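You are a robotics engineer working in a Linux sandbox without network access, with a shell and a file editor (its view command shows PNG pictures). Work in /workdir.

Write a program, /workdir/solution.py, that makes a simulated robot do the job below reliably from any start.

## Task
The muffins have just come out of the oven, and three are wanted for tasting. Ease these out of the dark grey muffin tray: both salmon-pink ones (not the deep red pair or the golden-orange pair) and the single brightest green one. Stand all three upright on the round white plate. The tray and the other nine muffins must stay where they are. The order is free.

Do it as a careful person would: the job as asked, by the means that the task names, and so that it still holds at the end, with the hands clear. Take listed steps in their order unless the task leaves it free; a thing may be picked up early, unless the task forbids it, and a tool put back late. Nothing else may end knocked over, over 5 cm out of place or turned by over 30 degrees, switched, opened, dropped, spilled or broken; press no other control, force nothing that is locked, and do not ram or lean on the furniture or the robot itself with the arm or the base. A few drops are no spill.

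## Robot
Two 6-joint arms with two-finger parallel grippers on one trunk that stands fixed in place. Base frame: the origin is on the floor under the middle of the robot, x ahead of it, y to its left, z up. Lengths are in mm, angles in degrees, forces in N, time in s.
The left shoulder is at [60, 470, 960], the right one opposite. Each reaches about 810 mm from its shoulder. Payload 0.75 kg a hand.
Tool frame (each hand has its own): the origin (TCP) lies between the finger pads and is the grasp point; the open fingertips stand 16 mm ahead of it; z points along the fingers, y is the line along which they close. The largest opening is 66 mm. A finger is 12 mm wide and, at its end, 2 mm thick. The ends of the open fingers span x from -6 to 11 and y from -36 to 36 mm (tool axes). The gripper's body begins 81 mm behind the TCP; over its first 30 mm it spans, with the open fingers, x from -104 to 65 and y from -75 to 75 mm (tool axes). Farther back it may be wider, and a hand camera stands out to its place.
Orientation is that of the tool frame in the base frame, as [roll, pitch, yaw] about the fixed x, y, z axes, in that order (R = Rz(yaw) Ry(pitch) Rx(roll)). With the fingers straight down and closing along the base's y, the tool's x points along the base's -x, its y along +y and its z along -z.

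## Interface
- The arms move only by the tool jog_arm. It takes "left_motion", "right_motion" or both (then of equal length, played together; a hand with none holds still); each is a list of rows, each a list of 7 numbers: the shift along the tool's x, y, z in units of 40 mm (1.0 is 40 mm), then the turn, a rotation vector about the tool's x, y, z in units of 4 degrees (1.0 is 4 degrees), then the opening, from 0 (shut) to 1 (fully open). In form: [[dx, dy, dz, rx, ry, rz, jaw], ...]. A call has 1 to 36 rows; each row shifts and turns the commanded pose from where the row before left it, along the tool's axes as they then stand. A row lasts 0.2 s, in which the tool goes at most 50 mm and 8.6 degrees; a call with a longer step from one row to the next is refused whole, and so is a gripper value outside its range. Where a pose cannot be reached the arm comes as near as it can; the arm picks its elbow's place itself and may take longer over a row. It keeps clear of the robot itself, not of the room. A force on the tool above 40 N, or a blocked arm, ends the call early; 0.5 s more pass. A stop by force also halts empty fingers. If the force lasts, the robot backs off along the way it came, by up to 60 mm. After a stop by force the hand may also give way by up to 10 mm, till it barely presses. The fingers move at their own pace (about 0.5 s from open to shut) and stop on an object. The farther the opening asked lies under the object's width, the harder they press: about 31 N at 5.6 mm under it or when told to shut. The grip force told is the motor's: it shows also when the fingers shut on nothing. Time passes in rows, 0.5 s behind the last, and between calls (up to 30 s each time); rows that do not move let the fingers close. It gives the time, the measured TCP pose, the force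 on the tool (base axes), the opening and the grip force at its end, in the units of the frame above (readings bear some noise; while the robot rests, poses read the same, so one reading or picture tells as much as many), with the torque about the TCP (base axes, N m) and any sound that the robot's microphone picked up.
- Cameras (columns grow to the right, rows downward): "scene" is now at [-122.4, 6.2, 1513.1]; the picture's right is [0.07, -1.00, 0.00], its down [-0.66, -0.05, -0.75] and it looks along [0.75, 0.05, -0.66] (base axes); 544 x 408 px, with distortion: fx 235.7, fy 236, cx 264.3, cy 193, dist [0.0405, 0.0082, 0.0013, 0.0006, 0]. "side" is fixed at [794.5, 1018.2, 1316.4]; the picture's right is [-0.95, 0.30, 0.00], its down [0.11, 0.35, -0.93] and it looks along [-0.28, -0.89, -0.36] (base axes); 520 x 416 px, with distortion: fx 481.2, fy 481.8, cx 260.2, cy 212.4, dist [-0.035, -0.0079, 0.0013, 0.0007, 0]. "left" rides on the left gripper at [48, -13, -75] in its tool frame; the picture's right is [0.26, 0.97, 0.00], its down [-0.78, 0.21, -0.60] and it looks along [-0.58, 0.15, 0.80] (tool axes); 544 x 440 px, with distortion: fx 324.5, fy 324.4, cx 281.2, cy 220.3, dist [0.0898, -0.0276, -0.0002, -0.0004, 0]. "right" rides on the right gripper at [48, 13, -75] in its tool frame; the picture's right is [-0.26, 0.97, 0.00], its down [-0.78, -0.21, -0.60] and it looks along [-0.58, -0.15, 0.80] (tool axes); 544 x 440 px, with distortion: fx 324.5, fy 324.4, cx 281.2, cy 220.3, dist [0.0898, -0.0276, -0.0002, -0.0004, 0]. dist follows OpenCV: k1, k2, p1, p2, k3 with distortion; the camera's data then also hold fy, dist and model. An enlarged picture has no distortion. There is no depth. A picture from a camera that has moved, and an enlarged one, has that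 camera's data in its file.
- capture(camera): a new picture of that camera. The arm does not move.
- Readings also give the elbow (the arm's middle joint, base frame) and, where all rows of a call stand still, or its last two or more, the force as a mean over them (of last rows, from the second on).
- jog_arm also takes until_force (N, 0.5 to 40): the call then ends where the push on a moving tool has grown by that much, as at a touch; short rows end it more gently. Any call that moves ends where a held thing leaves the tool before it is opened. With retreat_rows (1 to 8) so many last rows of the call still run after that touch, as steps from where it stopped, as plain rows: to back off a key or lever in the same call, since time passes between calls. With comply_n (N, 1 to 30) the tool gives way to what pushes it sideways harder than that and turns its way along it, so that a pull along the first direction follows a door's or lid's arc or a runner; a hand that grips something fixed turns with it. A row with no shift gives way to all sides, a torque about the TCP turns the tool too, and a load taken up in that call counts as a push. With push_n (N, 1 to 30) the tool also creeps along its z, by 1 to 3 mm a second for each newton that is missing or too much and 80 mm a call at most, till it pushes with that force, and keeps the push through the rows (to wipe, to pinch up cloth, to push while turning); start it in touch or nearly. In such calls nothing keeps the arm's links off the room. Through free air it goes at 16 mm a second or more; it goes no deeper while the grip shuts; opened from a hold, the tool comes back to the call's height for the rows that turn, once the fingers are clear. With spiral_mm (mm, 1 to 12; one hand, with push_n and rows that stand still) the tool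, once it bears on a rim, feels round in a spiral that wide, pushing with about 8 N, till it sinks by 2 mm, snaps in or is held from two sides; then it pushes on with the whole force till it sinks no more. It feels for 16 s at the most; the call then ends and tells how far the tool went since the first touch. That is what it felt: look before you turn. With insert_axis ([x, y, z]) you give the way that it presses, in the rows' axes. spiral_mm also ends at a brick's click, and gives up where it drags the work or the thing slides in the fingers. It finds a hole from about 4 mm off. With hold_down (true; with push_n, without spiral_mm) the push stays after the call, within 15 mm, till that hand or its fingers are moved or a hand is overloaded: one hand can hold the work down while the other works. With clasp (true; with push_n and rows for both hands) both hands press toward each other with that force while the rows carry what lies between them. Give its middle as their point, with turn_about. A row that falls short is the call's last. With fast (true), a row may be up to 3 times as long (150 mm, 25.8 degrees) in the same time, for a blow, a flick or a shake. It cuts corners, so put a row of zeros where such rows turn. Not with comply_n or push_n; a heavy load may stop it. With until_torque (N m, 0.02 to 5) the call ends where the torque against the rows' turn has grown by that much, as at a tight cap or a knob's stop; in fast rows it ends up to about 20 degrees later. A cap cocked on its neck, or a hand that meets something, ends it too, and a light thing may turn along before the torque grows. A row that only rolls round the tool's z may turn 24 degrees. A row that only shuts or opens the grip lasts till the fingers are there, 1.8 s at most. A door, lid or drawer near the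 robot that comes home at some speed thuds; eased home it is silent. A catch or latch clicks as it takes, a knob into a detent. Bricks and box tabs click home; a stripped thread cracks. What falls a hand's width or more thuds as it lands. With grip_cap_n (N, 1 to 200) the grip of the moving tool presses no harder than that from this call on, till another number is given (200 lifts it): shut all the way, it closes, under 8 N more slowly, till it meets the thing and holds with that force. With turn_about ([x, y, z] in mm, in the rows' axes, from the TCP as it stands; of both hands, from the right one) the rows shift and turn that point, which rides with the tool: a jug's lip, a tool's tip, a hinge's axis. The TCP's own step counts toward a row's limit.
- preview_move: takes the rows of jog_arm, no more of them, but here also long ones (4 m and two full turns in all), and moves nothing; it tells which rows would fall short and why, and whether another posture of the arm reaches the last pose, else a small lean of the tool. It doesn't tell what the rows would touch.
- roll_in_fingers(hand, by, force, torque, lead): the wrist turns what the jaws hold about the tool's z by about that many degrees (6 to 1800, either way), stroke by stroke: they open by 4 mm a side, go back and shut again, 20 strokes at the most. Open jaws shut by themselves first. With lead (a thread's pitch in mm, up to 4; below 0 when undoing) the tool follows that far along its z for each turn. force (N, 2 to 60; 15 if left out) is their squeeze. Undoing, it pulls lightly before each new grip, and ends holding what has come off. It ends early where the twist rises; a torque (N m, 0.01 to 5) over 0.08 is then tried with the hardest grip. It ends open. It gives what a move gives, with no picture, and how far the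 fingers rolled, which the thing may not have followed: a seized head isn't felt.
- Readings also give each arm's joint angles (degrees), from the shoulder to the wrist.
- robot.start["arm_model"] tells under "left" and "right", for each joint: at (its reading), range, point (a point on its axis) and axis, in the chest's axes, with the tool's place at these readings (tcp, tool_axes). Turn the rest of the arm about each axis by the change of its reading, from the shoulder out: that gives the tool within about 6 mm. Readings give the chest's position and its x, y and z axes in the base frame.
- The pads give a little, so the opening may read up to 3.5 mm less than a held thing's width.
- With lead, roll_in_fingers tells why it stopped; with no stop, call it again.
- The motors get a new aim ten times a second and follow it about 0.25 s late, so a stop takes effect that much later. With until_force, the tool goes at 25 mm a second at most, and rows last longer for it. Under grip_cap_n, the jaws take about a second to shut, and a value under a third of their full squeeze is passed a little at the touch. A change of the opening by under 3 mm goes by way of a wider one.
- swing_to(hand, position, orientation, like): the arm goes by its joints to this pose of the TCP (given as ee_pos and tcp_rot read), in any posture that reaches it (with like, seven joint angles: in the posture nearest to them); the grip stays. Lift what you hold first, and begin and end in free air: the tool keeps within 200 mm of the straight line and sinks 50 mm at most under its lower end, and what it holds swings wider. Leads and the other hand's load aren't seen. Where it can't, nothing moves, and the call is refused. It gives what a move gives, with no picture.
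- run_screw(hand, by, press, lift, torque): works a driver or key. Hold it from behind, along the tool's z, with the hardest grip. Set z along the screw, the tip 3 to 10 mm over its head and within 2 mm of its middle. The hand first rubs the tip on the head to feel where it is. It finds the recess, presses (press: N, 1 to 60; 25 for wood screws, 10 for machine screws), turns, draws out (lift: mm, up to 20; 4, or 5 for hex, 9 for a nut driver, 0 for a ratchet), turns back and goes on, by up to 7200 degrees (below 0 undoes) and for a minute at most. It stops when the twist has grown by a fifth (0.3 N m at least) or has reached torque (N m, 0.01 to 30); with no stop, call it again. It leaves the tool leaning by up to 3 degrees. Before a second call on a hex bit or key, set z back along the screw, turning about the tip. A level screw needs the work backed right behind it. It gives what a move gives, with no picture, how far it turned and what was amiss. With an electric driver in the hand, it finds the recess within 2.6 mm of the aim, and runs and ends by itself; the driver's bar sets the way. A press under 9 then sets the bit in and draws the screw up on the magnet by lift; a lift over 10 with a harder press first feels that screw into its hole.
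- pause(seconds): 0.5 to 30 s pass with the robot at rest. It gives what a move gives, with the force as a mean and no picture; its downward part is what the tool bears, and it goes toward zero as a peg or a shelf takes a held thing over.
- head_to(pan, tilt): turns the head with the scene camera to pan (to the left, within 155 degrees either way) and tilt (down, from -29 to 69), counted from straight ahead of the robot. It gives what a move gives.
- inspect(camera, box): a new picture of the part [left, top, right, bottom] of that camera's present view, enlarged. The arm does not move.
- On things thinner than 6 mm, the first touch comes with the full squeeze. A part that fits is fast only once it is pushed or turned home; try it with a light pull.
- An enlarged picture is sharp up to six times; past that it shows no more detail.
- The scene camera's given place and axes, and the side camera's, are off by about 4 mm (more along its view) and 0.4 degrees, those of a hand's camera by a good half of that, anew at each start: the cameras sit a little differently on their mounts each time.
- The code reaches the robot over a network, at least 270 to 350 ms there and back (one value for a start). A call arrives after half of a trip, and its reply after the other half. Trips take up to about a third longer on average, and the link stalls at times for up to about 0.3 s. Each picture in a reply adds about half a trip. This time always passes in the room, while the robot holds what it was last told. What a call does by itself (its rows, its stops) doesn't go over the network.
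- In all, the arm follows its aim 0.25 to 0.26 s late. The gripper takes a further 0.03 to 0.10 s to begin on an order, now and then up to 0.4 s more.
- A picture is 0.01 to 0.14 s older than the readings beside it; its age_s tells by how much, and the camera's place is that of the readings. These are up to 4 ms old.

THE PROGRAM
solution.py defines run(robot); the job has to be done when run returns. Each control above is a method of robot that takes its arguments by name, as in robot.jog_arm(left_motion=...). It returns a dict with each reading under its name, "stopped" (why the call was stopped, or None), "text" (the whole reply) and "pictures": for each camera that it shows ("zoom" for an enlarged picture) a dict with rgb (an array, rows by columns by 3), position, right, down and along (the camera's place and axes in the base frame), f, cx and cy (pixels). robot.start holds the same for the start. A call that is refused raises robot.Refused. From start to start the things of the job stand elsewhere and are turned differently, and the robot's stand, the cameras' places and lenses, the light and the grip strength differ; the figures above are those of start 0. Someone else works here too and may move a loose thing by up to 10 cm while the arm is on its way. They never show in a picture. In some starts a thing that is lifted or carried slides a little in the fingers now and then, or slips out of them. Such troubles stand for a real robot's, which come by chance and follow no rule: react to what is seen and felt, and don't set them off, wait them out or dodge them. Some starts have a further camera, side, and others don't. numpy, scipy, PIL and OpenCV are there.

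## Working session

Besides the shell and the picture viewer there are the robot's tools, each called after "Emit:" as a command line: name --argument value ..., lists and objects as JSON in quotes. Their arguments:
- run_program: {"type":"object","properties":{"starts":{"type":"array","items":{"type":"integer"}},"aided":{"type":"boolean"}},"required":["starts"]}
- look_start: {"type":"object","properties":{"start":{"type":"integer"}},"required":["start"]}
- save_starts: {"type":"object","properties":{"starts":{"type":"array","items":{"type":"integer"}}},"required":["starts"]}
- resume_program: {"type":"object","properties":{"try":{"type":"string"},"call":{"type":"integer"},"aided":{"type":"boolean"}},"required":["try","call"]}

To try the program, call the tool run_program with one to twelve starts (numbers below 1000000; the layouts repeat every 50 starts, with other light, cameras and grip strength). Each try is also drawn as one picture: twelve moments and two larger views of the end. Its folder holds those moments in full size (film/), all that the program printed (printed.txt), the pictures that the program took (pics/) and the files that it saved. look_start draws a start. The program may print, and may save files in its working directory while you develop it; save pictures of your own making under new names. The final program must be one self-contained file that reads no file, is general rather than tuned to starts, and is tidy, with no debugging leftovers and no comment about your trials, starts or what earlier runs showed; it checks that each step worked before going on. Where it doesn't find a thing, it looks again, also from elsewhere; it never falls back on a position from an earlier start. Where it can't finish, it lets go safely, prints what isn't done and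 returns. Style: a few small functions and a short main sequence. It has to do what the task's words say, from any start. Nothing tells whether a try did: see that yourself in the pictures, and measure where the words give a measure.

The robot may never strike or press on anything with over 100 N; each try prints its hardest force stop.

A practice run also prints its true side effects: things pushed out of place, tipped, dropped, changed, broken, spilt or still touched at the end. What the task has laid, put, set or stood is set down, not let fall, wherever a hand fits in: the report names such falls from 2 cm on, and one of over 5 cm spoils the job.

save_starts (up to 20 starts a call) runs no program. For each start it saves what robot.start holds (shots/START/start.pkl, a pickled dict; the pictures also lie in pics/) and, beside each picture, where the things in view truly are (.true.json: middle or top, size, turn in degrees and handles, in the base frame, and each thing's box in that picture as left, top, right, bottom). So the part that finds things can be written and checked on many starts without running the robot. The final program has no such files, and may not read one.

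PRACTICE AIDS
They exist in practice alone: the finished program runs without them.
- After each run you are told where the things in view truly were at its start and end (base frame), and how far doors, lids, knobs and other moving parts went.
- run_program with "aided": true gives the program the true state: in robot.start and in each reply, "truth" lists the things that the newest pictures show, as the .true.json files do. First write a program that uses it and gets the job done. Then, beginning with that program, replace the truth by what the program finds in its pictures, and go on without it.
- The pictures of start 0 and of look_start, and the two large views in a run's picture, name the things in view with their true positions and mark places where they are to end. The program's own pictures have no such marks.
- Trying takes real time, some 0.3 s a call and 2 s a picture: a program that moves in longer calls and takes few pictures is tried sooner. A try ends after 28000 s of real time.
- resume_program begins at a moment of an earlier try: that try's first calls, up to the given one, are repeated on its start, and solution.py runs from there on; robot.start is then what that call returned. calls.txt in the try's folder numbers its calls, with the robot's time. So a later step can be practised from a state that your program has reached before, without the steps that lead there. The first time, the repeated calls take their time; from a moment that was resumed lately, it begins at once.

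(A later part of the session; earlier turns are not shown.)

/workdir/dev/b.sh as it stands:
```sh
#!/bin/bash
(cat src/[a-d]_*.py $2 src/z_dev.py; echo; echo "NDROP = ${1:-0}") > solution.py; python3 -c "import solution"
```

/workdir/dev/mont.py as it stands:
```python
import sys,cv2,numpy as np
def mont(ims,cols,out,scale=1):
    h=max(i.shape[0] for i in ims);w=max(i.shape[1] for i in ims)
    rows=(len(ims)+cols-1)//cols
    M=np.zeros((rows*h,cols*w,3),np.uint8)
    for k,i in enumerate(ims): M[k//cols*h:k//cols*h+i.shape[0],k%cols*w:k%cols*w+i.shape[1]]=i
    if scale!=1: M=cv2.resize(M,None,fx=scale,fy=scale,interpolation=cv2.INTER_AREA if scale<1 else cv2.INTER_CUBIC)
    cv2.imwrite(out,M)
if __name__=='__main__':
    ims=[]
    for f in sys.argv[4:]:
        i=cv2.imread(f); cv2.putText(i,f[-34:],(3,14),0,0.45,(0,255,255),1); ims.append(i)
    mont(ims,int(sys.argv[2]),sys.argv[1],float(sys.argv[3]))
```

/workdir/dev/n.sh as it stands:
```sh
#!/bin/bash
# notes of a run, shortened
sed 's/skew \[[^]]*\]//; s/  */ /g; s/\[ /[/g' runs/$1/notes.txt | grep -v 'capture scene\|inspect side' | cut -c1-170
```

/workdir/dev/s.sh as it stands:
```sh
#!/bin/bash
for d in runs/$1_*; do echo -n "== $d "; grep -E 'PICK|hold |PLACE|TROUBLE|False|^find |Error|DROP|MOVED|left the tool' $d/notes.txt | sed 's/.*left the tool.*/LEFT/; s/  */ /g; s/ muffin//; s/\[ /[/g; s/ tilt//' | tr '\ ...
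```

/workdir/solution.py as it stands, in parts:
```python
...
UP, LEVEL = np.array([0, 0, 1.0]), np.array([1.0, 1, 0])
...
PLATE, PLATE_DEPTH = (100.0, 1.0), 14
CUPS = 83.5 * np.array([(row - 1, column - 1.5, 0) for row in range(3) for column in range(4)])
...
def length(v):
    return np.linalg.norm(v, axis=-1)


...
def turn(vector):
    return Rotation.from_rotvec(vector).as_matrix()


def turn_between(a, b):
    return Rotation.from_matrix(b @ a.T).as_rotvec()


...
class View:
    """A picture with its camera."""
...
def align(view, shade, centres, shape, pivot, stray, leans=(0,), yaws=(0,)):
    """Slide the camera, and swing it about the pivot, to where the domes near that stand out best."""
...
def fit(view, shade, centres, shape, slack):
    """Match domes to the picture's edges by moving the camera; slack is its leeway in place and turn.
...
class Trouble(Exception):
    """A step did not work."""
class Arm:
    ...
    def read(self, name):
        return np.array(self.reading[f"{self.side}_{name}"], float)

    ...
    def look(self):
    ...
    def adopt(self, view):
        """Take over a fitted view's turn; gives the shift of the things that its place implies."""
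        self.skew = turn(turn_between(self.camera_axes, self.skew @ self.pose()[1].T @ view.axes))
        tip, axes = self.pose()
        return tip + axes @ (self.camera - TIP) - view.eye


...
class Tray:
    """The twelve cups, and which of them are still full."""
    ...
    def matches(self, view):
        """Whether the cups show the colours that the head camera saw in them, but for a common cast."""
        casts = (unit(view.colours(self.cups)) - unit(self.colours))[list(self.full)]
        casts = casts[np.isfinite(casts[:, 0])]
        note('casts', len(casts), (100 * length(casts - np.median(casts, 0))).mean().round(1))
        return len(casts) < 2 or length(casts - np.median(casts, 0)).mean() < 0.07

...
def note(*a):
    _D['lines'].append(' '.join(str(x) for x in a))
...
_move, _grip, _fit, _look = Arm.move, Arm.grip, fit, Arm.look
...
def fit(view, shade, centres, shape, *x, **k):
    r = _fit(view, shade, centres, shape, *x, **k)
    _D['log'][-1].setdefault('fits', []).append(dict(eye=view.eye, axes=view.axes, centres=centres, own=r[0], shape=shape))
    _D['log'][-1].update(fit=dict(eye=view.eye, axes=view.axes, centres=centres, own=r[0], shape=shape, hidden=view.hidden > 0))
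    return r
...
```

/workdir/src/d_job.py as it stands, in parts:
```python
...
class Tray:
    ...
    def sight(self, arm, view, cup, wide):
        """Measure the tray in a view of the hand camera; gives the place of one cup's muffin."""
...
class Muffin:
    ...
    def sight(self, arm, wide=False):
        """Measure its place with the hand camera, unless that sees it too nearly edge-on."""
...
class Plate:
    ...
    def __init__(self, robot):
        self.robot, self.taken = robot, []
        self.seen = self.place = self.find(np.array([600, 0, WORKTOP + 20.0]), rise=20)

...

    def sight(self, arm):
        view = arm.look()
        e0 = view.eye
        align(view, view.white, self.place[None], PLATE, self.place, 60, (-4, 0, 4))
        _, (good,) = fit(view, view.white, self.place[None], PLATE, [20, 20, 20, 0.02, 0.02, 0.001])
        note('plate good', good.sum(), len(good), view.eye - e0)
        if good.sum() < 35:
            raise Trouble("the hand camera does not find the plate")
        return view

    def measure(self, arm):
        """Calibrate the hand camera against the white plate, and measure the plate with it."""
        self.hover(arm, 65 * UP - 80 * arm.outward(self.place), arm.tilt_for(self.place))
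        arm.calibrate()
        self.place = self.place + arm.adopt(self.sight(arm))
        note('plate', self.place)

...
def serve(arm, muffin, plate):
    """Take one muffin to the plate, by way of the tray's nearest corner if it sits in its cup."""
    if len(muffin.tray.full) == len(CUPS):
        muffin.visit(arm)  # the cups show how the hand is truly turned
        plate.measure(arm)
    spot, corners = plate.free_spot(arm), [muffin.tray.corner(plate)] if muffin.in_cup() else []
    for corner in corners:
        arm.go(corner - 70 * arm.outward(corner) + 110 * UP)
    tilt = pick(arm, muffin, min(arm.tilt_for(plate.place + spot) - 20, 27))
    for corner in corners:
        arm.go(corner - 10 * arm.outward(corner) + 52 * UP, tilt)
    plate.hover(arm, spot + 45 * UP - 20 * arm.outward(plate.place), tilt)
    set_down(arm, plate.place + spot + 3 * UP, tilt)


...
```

Emit:
run_program --starts '[35,38,123,11]' --aided true

```text
start 35: the program ran to its end; ended at 225 s after 121 calls; force stops 3, the hardest at 40 N; side effects: none; picture: runs/021_start35/film.png
truly, at the start (base frame, mm): pink muffin middle [630.0, 605.0, 930.0]; plate top [479.0, 126.0, 946.0], turned -116.0 degrees; pink muffin middle [628.0, 687.0, 932.0]; bright green muffin middle [711.0, 690.0, 932.0]; side plate middle [479.0, 126.0, 950.0], turned -116.0 degrees; wooden coaster middle [644.0, 416.0, 944.0], turned -94.0 degrees
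truly, at the end (base frame, mm): pink muffin middle [470.0, 84.0, 963.0]; plate top [479.0, 126.0, 946.0], turned -116.0 degrees; pink muffin middle [519.0, 137.0, 964.0]; bright green muffin middle [440.0, 149.0, 964.0]; cooker back right knob middle [477.0, 665.0, 825.0], turned to 0.0 degrees (shut 0.0, open 160.0)
truly, parts that move: cooker front right knob turns from 0 (shut) to 160 (open) degrees: 0 at the start, 0 to 0 on the way, 0 at the end; cooker back right knob turns from 0 (shut) to 160 (open) degrees: 0 at the start, 0 to 0 on the way, 0 at the end; top drawer slides from 0 (shut) to 615 (open) mm: 0 at the start, 0 to 0 on the way, 0 at the end; second drawer slides from 0 (shut) to 615 (open) mm: 0 at the start, 0 to 0 on the way, 0 at the end

start 38: the program ran to its end; ended at 220 s after 125 calls; force stops 1, the hardest at 40 N; side effects: none; picture: runs/021_start38/film.png
truly, at the start (base frame, mm): pink muffin middle [480.0, 355.0, 930.0]; plate top [328.0, -170.0, 946.0], turned -162.0 degrees; pink muffin middle [478.0, 437.0, 932.0]; bright green muffin middle [561.0, 440.0, 932.0]; red muffin middle [475.0, 521.0, 932.0]; red muffin middle [471.0, 605.0, 931.0]; large burner cap middle [490.0, 407.0, 901.0], turned -90.0 degrees; muffin tin middle [559.0, 482.0, 925.0], turned -88.0 degrees; large burner crown middle [490.0, 407.0, 892.0], turned -90.0 degrees; yellow muffin middle [558.0, 524.0, 932.0]; side plate middle [328.0, -170.0, 950.0], turned -162.0 degrees; pale green muffin middle [564.0, 357.0, 932.0]; yellow muffin middle [555.0, 607.0, 932.0]; pan support middle [605.0, 414.0, 895.0], turned -90.0 degrees; cooker back right knob middle [327.0, 415.0, 825.0], turned to 0.0 degrees (shut 0.0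, open 160.0); cooker oven dial middle [328.0, 550.0, 825.0], turned to 0.0 degrees (shut 0.0, open 260.0)
truly, at the end (base frame, mm): pink muffin middle [305.0, -204.0, 963.0]; plate top [328.0, -170.0, 946.0], turned -162.0 degrees; pink muffin middle [370.0, -174.0, 964.0]; bright green muffin middle [314.0, -129.0, 965.0]; cooker back left knob middle [327.0, 685.0, 825.0], turned to 0.0 degrees (shut 0.0, open 160.0); cooker front left knob middle [327.0, 775.0, 825.0], turned to 0.0 degrees (shut 0.0, open 160.0); red muffin middle [471.0, 604.0, 931.0]; cooker oven dial middle [328.0, 550.0, 825.0], turned to 0.0 degrees (shut 0.0, open 260.0); small burner cap middle [493.0, 693.0, 901.0], turned -90.0 degrees; red muffin middle [475.0, 520.0, 932.0]; small burner crown middle [493.0, 693.0, 892.0], turned -90.0 degrees; yellow muffin middle [554.0, 607.0, 932.0]
truly, parts that move: cooker back right knob turns from 0 (shut) to 160 (open) degrees: 0 at the start, 0 to 0 on the way, 0 at the end; cooker oven dial turns from 0 (shut) to 260 (open) degrees: 0 at the start, 0 to 0 on the way, 0 at the end; cooker front right knob turns from 0 (shut) to 160 (open) degrees: 0 at the start, 0 to 0 on the way, 0 at the end; cooker back left knob turns from 0 (shut) to 160 (open) degrees: 0 at the start, 0 to 0 on the way, 0 at the end; cooker front left knob turns from 0 (shut) to 160 (open) degrees: 0 at the start, 0 to 0 on the way, 0 at the end; top drawer slides from 0 (shut) to 615 (open) mm: 0 at the start, 0 to 0 on the way, 0 at the end; second drawer slides from 0 (shut) to 615 (open) mm: 0 at the start, 0 to 0 on the way, 0 at the end

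start 123: the program ran to its end; ended at 380 s after 206 calls; force stops 0; side effects: none; picture: runs/021_start123/film.png
truly, at the start (base frame, mm): pink muffin middle [730.0, 505.0, 930.0]; plate top [576.0, 15.0, 946.0], turned -72.0 degrees; pink muffin middle [728.0, 587.0, 932.0]; bright green muffin middle [811.0, 590.0, 932.0]; side plate middle [576.0, 15.0, 950.0], turned -72.0 degrees
truly, at the end (base frame, mm): pink muffin middle [533.0, -1.0, 963.0]; plate top [576.0, 15.0, 946.0], turned -72.0 degrees; pink muffin middle [602.0, 29.0, 964.0]; bright green muffin middle [566.0, 21.0, 993.0]
truly, parts that move: cooker front right knob turns from 0 (shut) to 160 (open) degrees: 0 at the start, 0 to 0 on the way, 0 at the end; cooker back right knob turns from 0 (shut) to 160 (open) degrees: 0 at the start, 0 to 0 on the way, 0 at the end; top drawer slides from 0 (shut) to 615 (open) mm: 0 at the start, 0 to 0 on the way, 0 at the end; second drawer slides from 0 (shut) to 615 (open) mm: 0 at the start, 0 to 0 on the way, 0 at the end
Trouble with a pink muffin: its top is not to be seen.
Trouble with a pink muffin: its top is not to be seen.
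Trouble with a pink muffin: its top is not to be seen.
Not done: a pink muffin does not stand upright on the plate.

start 11: the program ran to its end; ended at 222 s after 122 calls; force stops 0; side effects: none; picture: runs/021_start11/film.png
truly, at the start (base frame, mm): pink muffin middle [680.0, 455.0, 930.0]; plate top [538.0, 8.0, 946.0], turned -25.0 degrees; pink muffin middle [678.0, 537.0, 932.0]; bright green muffin middle [761.0, 540.0, 932.0]; side plate middle [538.0, 8.0, 950.0], turned -25.0 degrees
truly, at the end (base frame, mm): pink muffin middle [529.0, -32.0, 963.0]; plate top [538.0, 8.0, 946.0], turned -25.0 degrees; pink muffin middle [582.0, 20.0, 964.0]; bright green muffin middle [504.0, 43.0, 965.0]
truly, parts that move: cooker back right knob turns from 0 (shut) to 160 (open) degrees: 0 at the start, 0 to 0 on the way, 0 at the end; cooker front right knob turns from 0 (shut) to 160 (open) degrees: 0 at the start, 0 to 0 on the way, 0 at the end; cooker oven dial turns from 0 (shut) to 260 (open) degrees: 0 at the start, 0 to 0 on the way, 0 at the end; top drawer slides from 0 (shut) to 615 (open) mm: 0 at the start, 0 to 0 on the way, 0 at the end; second drawer slides from 0 (shut) to 615 (open) mm: 0 at the start, 0 to 0 on the way, 0 at the end
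```

```bash
cd /workdir && dev/s.sh 021 | cut -c1-500; dev/n.sh 021_start123 | grep -A32 'PICK 0' | tail -14 | cut -c1-130; dev/n.sh 021_start123 | grep -A22 'PLACE' | head -48| cut -c1-130
```

```text
== runs/021_start11 PICK 0 19; hold [1.4 -0.1 -9.2];PLACE 35;PICK 1 19; hold [2.7 -0.2 -10.1];PLACE 35;PICK 5 40; hold [12.7 -0.7 -5.9];PLACE 40;32 1.0;22 1.0;27 1.0;
== runs/021_start123 PICK 0 33; hold [10.0 -0.1 -5.4];PLACE 35;PICK 1 35; hold [9.3 -0.8 -9.0];PLACE 41;PICK 5 56; hold [5.2 0.3 1.0];PLACE 56;on plate a pink False [9.0 27.9 0.0];on plate a pink False [8.7 27.8 0.0];find 0.0 [69.0 -303.9 973.2] 1.119;find 0.0 [49.0 -283.9 973.2] 1.112;find 0.02 [521.0 -3.9 973.2] 0.522;find 0.12 [517.0 -3.9 973.2] 0.498;find 0.0 [49.0 784.1 973.2] 0.641;TROUBLE its top is not to be seen;on plate a pink False [8.7 27.6 0.0];find 0.0 [68.8 -304.1 973.2] 1.119;fin
== runs/021_start35 PICK 0 10; hold [1.6 -0.2 -12.0];PLACE 10;PICK 1 15; hold [1.7 0.1 -11.5];PLACE 15;PICK 5 34; hold [7.6 0.6 -8.2];PLACE 34;35 1.0;36 1.0;28 1.0;
== runs/021_start38 PICK 0 21; hold [4.6 0.9 -10.8];PLACE 40;PICK 1 20; hold [3.1 -0.4 -10.4];PLACE 41;PICK 5 10; hold [1.0 -0.1 -8.3];PLACE 24;25 1.0;23 1.0;27 1.0;
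casts 4 2.0
muffin [734.9 504.4 931.8] off [-4.1 -0.5 4.3]
 move l [738.2 504.5 928.8] err [3.2 -1.6 4.9] F [-28.6 -3.7 2.8] w 59.7 g 0.1 t 68.4 
 depth [6.4 -1.8 1.9]
 move l [740.7 504.6 920.8] err [3.9 -1.1 8.5] F [16.7 -0.6 14.1] w 54.0 g 0.0 t 71.1 
 depth [9.6 -1.3 -2.5]
 grip [744.9 504.8 926.3] F [10.4 0.1 14.0] w 46.4 g 2.3 t 73.6 
 hold [10.0 -0.1 -5.4]
 move l [739.2 504.6 961.8] err [-1.2 2.3 -14.8] F [-18.2 -1.5 -4.6] w 43.2 g 2.9 t 76.1 
 move l [724.9 503.9 979.8] err [-0.1 2.4 -11.7] F [36.0 3.5 5.5] w 43.2 g 2.2 t 78.2 
 move l [724.9 503.9 979.8] err [0.4 -0.9 3.1] F [14.4 0.7 -2.7] w 43.2 g 2.3 t 80.0 
 move l [720.5 501.5 986.8] err [-0.0 -1.3 -0.5] F [32.9 2.5 4.5] w 43.2 g 2.3 t 81.5 
 move l [548.5 29.3 1016.9] err [-1.1 -1.5 -0.9] F [-22.1 20.7 -10.3] w 43.2 g 1.9 t 86.8 
head score 0.41
PLACE tilt 35
 move l [560.3 20.2 989.9] err [0.3 -2.4 -0.1] F [-20.3 18.3 -5.7] w 43.2 g 2.1 t 91.6 
 move l [564.0 16.9 974.9] err [0.7 -0.9 3.6] F [7.5 -7.6 1.3] w 43.2 g 2.6 t 93.7 
 grip [565.2 16.4 978.9] F [-9.7 9.1 -4.3] w 66.1 g 0.1 t 96.4 
 move l [552.8 26.9 1019.9] err [-1.2 -2.2 -10.4] F [15.4 -13.9 -0.4] w 66.1 g 0.0 t 99.0 
 move l [552.8 26.9 1019.9] err [-0.3 0.2 0.9] F [16.2 -15.7 1.3] w 66.1 g 0.1 t 100.7 
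 move l [461.5 146.2 1111.9] err [1.0 -0.0 -0.2] F [3.1 -2.8 -4.9] w 66.1 g 0.0 t 103.5 
head score 0.6
 [17] inspect scene 
head good 1.0
plate moved [0.2 -0.0 0.0]
 [18] capture left 
plate good 115 115 [-11.1 38.8 13.1]
top good 36 42 filled 1.0 [206.6 220.4]
on plate a pink muffin True [-15.2 -14.9 0.0]
 move l [665.2 500.7 1041.8] err [0.4 0.4 -3.5] F [-21.7 -2.6 -8.0] w 66.1 g 0.1 t 111.6 
 move l [663.1 575.7 1031.8] err [-1.5 -0.1 -2.1] F [-22.0 -3.7 -7.8] w 66.1 g 0.1 t 113.5 
 [19] capture left 
tray [732.0 587.7 931.8] [-0.1 -0.1 0.9] good 40 0.91 shift [3.9 -2.2 -4.6]
casts 8 1.2
muffin [727.7 588.6 935.1] off [-67.0 -1.2 94.6]
PICK 1 tilt 35
 move l [698.1 583.3 990.1] err [1.2 1.8 -1.6] F [3.1 0.6 7.0] w 60.1 g 0.1 t 117.0 
--
PLACE tilt 41
 move l [599.4 35.0 989.9] err [0.6 -2.9 -1.3] F [-21.4 17.7 -3.4] w 45.6 g 1.6 t 148.4 
 move l [603.3 31.9 974.9] err [0.1 -1.2 -10.8] F [4.1 -2.4 6.5] w 45.6 g 1.7 t 150.7 
 grip [603.7 30.7 964.2] F [-8.3 6.4 -3.7] w 65.7 g 0.0 t 153.4 
 move l [591.6 41.3 1019.9] err [1.0 -1.7 -7.0] F [1.6 -1.8 -8.0] w 65.7 g 0.2 t 156.3 
 move l [591.6 41.3 1019.9] err [-0.6 -0.0 2.6] F [-0.5 0.4 -7.5] w 65.7 g 0.1 t 157.9 
 move l [461.6 146.1 1111.9] err [3.0 1.2 0.1] F [7.9 -5.8 -0.4] w 65.7 g 0.0 t 160.7 
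head score 0.6
 [27] inspect scene 
head good 1.0
plate moved [-0.1 0.1 0.0]
 [28] capture left 
plate good 114 114 [-12.1 36.6 13.7]
top good 23 42 filled 1.0 [186.9 207.2]
on plate a pink muffin True [3.9 24.1 0.0]
top good 23 25 filled 1.0 [0.0 210.0]
on plate a pink muffin True [-23.2 -39.9 0.0]
 move l [659.1 499.7 1045.3] err [-3.3 2.7 -0.0] F [-27.1 -1.5 -11.4] w 65.7 g 0.1 t 168.9 
 move l [740.3 578.6 1035.3] err [3.2 6.8 6.6] F [3.7 -0.3 6.7] w 65.7 g 0.2 t 171.3 
 move l [740.3 578.6 1035.3] err [-0.8 0.9 -25.8] F [-2.7 -1.0 -6.6] w 65.7 g 0.1 t 172.8 
 move l [740.3 578.6 1035.3] err [2.7 0.4 -5.9] F [2.5 0.3 -7.2] w 65.7 g 0.1 t 174.5 
 [29] capture left 
tray [809.4 589.6 935.3] [-0.6 -0.4 0.1] good 32 0.9 shift [-4.3 -0.3 2.0]
--
```

```bash
cd /workdir && dev/n.sh 021_start123 | head -34 | tail -24 | cut -c1-130; grep -h -m1 'plate good' runs/0{14,16,17,18,19,20,21}_*/notes.txt | sed 's/plate good//; s/  */ /g' | tr '\n' ';'; python3 dev/show.py 3 0.9 021_start123:6..8 021_start123:18..18
```

```text
head good 0.9
head score 0.6
 [3] inspect scene 
head good 1.0
 move l [658.3 493.4 1053.0] err [5.4 4.5 -0.1] F [-9.8 -0.1 -2.6] w 66.0 g 0.0 t 35.6 
 move l [658.3 493.4 1053.0] err [0.4 1.0 -21.3] F [31.8 2.2 9.8] w 66.0 g 0.0 t 37.1 
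 move l [658.3 493.4 1053.0] err [-1.4 -0.5 -1.5] F [23.4 1.7 6.4] w 66.0 g 0.0 t 38.5 
 [4] capture left 
tray [728.3 496.1 953.0] [-0.5 0.0 0.2] good 40 0.94 shift [-3.9 -7.0 15.1]
casts 7 1.4
muffin [730.0 502.0 934.8] off [-72.7 -5.6 116.8]
 move l [514.6 64.1 1038.0] err [0.3 1.8 -4.1] F [-13.9 13.3 -4.6] w 66.0 g 0.0 t 44.4 
head score 0.5
 [6] inspect scene 
head good 0.87
plate moved [-0.2 -0.1 0.0]
 [7] capture left 
 [8] capture left 
plate good 52 75 [1.5 -49.2 -1.3]
plate [570.6 58.2 971.9]
 move l [660.5 498.7 1044.8] err [3.7 -0.3 3.3] F [-21.5 -2.7 -8.3] w 66.0 g 0.0 t 53.6 
 move l [660.5 498.7 1034.8] err [-0.6 -0.6 1.9] F [19.4 2.2 7.8] w 66.0 g 0.1 t 55.0 
 [9] capture left 
tray [730.5 502.0 934.8] [-0.5 0.0 0.2] good 41 0.93 shift [-1.2 2.8 3.3]
 98 98 [-9.7 -2.0 12.1]; 92 92 [ 3.0 -3.6 -0.9]; 106 106 [ 0.1 -11.8 1.3]; 102 102 [ 7.9 11.6 -1.7]; 94 94 [ -9.0 -16.1 14.9]; 104 104 [ 1.5 0.5 0.8]; 91 91 [-3.0 -6.3 1.9]; 87 87 [-2.3 -3.9 5.7]; 102 102 [ 7.5 11.5 -1.4]; 87 87 [ 5.0 0.0 3.4]; 102 102 [-6.4 -3.5 3.3]; 104 104 [-3.1 -4.0 4.3]; 104 104 [-1.2 -2.1 3.6]; 103 103 [ 1.2 3.6 -5.5]; 91 91 [ -1.3 -7.8 -10.1]; 87 87 [ -0.2 -12.3 7.6]; 102 102 [-2.4 -0.3 4.3]; 98 98 [-3.2 8.4 -1.5]; 103 103 [ 0.9 0.8 3.7]; 102 102 [-6.8 -0.0 0.0]; 92 92 [-1.0 -8.0 7.1]; 83 83 [ -8.7 -14.2 3.7]; 91 91 [-1.7 -7.4 -9.2]; 84 84 [-2.7 -5.1 3.8]; 105 105 [-1.0 5.2 4.3]; 103 103 [ 3.0 3.9 1.6]; 104 104 [ 2.0 4.3 0.8]; 98 98 [ 0.2 4.5 -11.1]; 91 91 [ 0.6 -5.9 -1.0]; 94 94 [-10.8 -1.9 11.9]; 91 91 [-2.5 -4.9 4.1]; 90 90 [-4.4 -3.0 7.8]; 97 97 [ -0.2 4.8 -10.6]; 94 94 [-0.7 -7.1 -1.7]; 88 88 [-0.2 0.2 -2.8]; 100 100 [-7.3 -9.5 0.8]; 95 95 [-8.5 -4.7 8.0]; 89 89 [-3.3 -6.1 3.2]; 52 75 [ 1.5 -49.2 -1.3]; 100 100 [ -0.1 4.6 -11.3]; 89 89 [ 0.3 -5.1 -0.9];
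```

View /workdir/dev/m1.png

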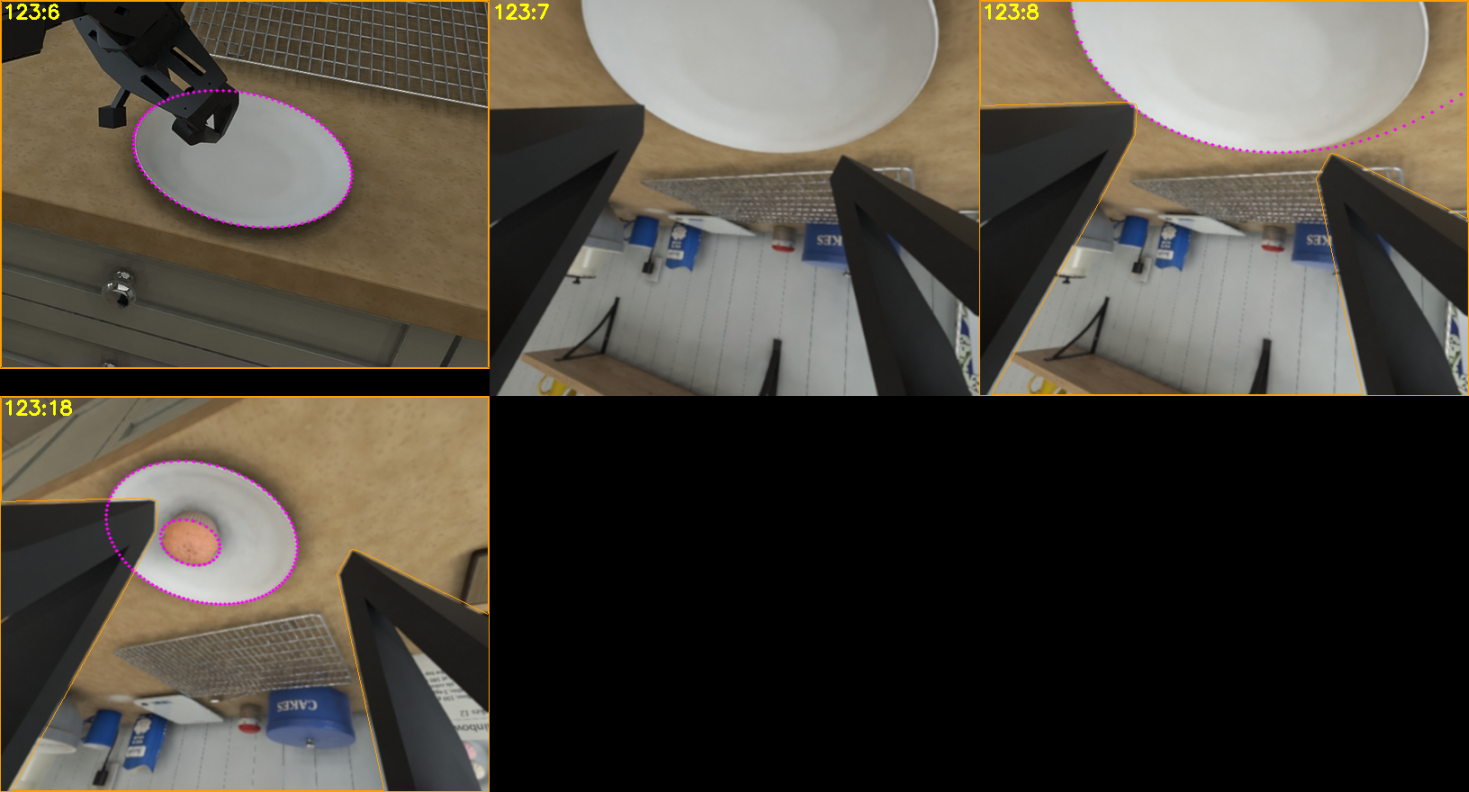

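```bash
cd /workdir && cat > dev/t12.py <<'E'
import pickle,glob,sys,numpy as np
sys.path.insert(0,'.')
import solution as S
from multiprocessing import Pool
def job(f):
    L=pickle.load(open(f,'rb')); rng=np.random.default_rng(1); out=[]; n=0
    for i,e in enumerate(L):
        if e['cam']!='left' or 'fits' not in e or e['fits'][0]['shape'][0]!=100: continue
        F=e['fits'][0]; place=F['centres'][0]; n+=1
        if '123' in f and n==1: continue
        for k in range(3):
            d=rng.normal(0,[15,15,14]); r=S.turn(rng.normal(0,0.012,3)); res=[]
            v=S.View(e['pic']); v.hidden=e['hidden'].astype(np.float32); v.eye=F['eye']+d; v.axes=r@F['axes']
            S.align(v,v.white,place[None],S.PLATE,place,60,(-4,0,4))
            for rep in range(3):
                _,(g,)=S._fit(v,v.white,place[None],S.PLATE,[20,20,20,.02,.02,.001]); res.append((g.mean(),S.length((place-v.eye)@v.axes-(place-F['eye'])@F['axes'])))
            best=[]
            for dz in (-20,0,20):
                v.eye=F['eye']+d+dz*S.UP; v.axes=r@F['axes']
                S.align(v,v.white,place[None],S.PLATE,place,60)
                _,(g,)=S._fit(v,v.white,place[None],S.PLATE,[20,20,20,.02,.02,.001]); best.append((g.mean(),S.length((place-v.eye)@v.axes-(place-F['eye'])@F['axes'])))
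            out.append((n==1,d[2],*np.ravel(res),*max(best,key=lambda x:x[0])))
    return out
if __name__=='__main__':
    fs=[f for r in ('014','016','018','019','020','021') for f in glob.glob(f'runs/{r}_*/log.pkl')]
    R=np.array(sum(Pool(8).map(job,fs),[]))
    for close in (1,0):
        r=R[R[:,0]==close]; print('close' if close else 'far',len(r))
        for c in range(4):
            g,e=r[:,2+2*c],r[:,3+2*c]; bad=e>6
            print('  ',c,'bad',bad.sum(),'max good among bad',np.sort(g[bad])[-4:].round(2).tolist(),'min good among ok',np.sort(g[~bad])[:4].round(2).tolist())
E
nproc; time python3 dev/t12.py
```

```text
2
close 90
   0 bad 6 max good among bad [0.68, 0.7, 0.71, 0.73] min good among ok [0.81, 0.85, 1.0, 1.0]
   1 bad 4 max good among bad [0.58, 0.63, 0.69, 0.72] min good among ok [1.0, 1.0, 1.0, 1.0]
   2 bad 4 max good among bad [0.61, 0.65, 0.69, 0.7] min good among ok [1.0, 1.0, 1.0, 1.0]
   3 bad 0 max good among bad [] min good among ok [1.0, 1.0, 1.0, 1.0]
far 312
   0 bad 23 max good among bad [0.64, 0.66, 0.68, 0.7] min good among ok [0.97, 0.97, 1.0, 1.0]
   1 bad 22 max good among bad [0.65, 0.65, 0.65, 0.7] min good among ok [0.97, 0.97, 1.0, 1.0]
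   2 bad 22 max good among bad [0.65, 0.66, 0.7, 0.72] min good among ok [0.97, 0.97, 1.0, 1.0]
   3 bad 1 max good among bad [0.5] min good among ok [0.97, 0.97, 0.97, 1.0]
real	0m39.775s
user	1m12.766s
sys	0m4.402s
```

```bash
cd /workdir && cat > dev/t13.py <<'E'
import pickle,glob,sys,numpy as np,types
sys.path.insert(0,'.')
import solution as S
from multiprocessing import Pool
def job(f):
    L=pickle.load(open(f,'rb')); rng=np.random.default_rng(len(L)+len(f)+hash(f)%1000); out=[]; n=0
    for i,e in enumerate(L):
        if e['cam']!='left' or not e.get('wide'): continue
        F=e['fits'][0]; cups=e['cups']; full=e['order']; n+=1
        real=np.r_[e['eye']-F['eye'],np.degrees(S.turn_between(F['axes'],e['axes']))]
        for k in range(2):
            d=rng.normal(0,[12,12,16]); r=S.turn(rng.normal(0,0.035,3)); res=[]
            v=S.View(e['pic']); v.hidden=e['hidden'].astype(np.float32)
            for dz in (0,20,-20):
                v.eye=F['eye']+d+dz*S.UP; v.axes=r@F['axes']
                S.align(v,v.cake,cups[full],S.MUFFIN,cups[full[0]],40,(-4,0,4),(-4,0,4))
                own,g=S._fit(v,v.cake,cups[full],S.MUFFIN,[20,20,20,.1,.1,.1])
                t=types.SimpleNamespace(cups=cups,colours=e['ref'],full=set(full))
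                ok=g[0].sum()>=10 and S.Tray.matches(t,v)
                res.append((np.concatenate(g).mean()*ok,S.length((cups[full[0]]-v.eye)@v.axes-(cups[full[0]]-F['eye'])@F['axes'])))
                if res[-1][0]>0.7: break
            out.append((n,d[2],*res[0],*res[-1],*real))
    return out
if __name__=='__main__':
    fs=[f for r in ('018','019','020','021') for f in glob.glob(f'runs/{r}_*/log.pkl')]
    r=np.array(sum(Pool(2).map(job,fs),[])); print(len(r))
    print('real first', r[r[:,0]==1][:,6:].std(0), abs(r[r[:,0]==1][:,6:]).max(0))
    for c in range(2):
            g,e=r[:,2+2*c],r[:,3+2*c]; bad=e>5
            print('  ',c,'bad',bad.sum(),'max good among bad',np.sort(g[bad])[-6:].round(2).tolist(),'min good among ok',np.sort(g[~bad])[:8].round(2).tolist(), r[bad,1])
E
time python3 dev/t13.py
```

```text
230
real first [ 4.2  4.3  6.6  2.1  1.6  2.3] [ 10.0   9.6  15.1   4.0   2.6   5.4]
   0 bad 12 max good among bad [0.38, 0.4, 0.7, 0.73, 0.78, 0.79] min good among ok [0.78, 0.82, 0.83, 0.83, 0.84, 0.86, 0.86, 0.86] [-17.8 -36.0  29.3 -33.2 -50.2 -14.7 -14.8 -44.3 -35.3 -34.7  42.0 -29.1]
   1 bad 6 max good among bad [0.0, 0.7, 0.73, 0.75, 0.78, 0.79] min good among ok [0.78, 0.82, 0.83, 0.83, 0.84, 0.86, 0.86, 0.86] [-17.8 -36.0 -50.2 -44.3 -35.3 -34.7]
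real	1m9.235s
user	1m54.065s
sys	0m5.145s
```

```bash
cd /workdir && python3 - <<'E'
p='src/d_job.py'; s=open(p).read()
old=s[s.index("    def sight(self, arm):\n        view = arm.look()"):s.index("    def measure(self, arm):")]
s=s.replace(old,'''    def sight(self, arm):
        """A view of the hand camera, fitted to the plate's rim."""
        view = arm.look()
        eye, axes = view.eye, view.axes
        for rise in (0, 20, -20):
            view.eye, view.axes = eye + rise * UP, axes
            align(view, view.white, self.place[None], PLATE, self.place, 60)
            _, (good,) = fit(view, view.white, self.place[None], PLATE, [20, 20, 20, 0.02, 0.02, 0.001])
            note('plate good', good.sum(), len(good), view.eye - eye)
            if good.sum() > 35 and good.mean() > 0.8:
                return view
        raise Trouble("the hand camera does not find the plate")

''')
s=s.replace("self.robot, self.taken = robot, []","self.robot, self.taken, self.measured = robot, [], False")
s=s.replace("        self.place = self.place + arm.adopt(self.sight(arm))\n","        self.place, self.measured = self.place + arm.adopt(self.sight(arm)), True\n")
s=s.replace("    if len(muffin.tray.full) == len(CUPS):\n","    if not plate.measured:\n")
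open(p,'w').write(s)
E
cat > dev/final.sh <<'E'
#!/bin/bash
cd /workdir; cat src/[a-d]_*.py | grep -vE '^\s*(note\(|e0 = )' | python3 -c "import sys; print(sys.stdin.read().rstrip())" > solution.py; python3 -c "import solution"; wc solution.py; awk 'length>120{print FILENAME": "FNR" long"}' solution.py
E
chmod +x dev/final.sh; dev/b.sh 0
```

```text
(no output)
```

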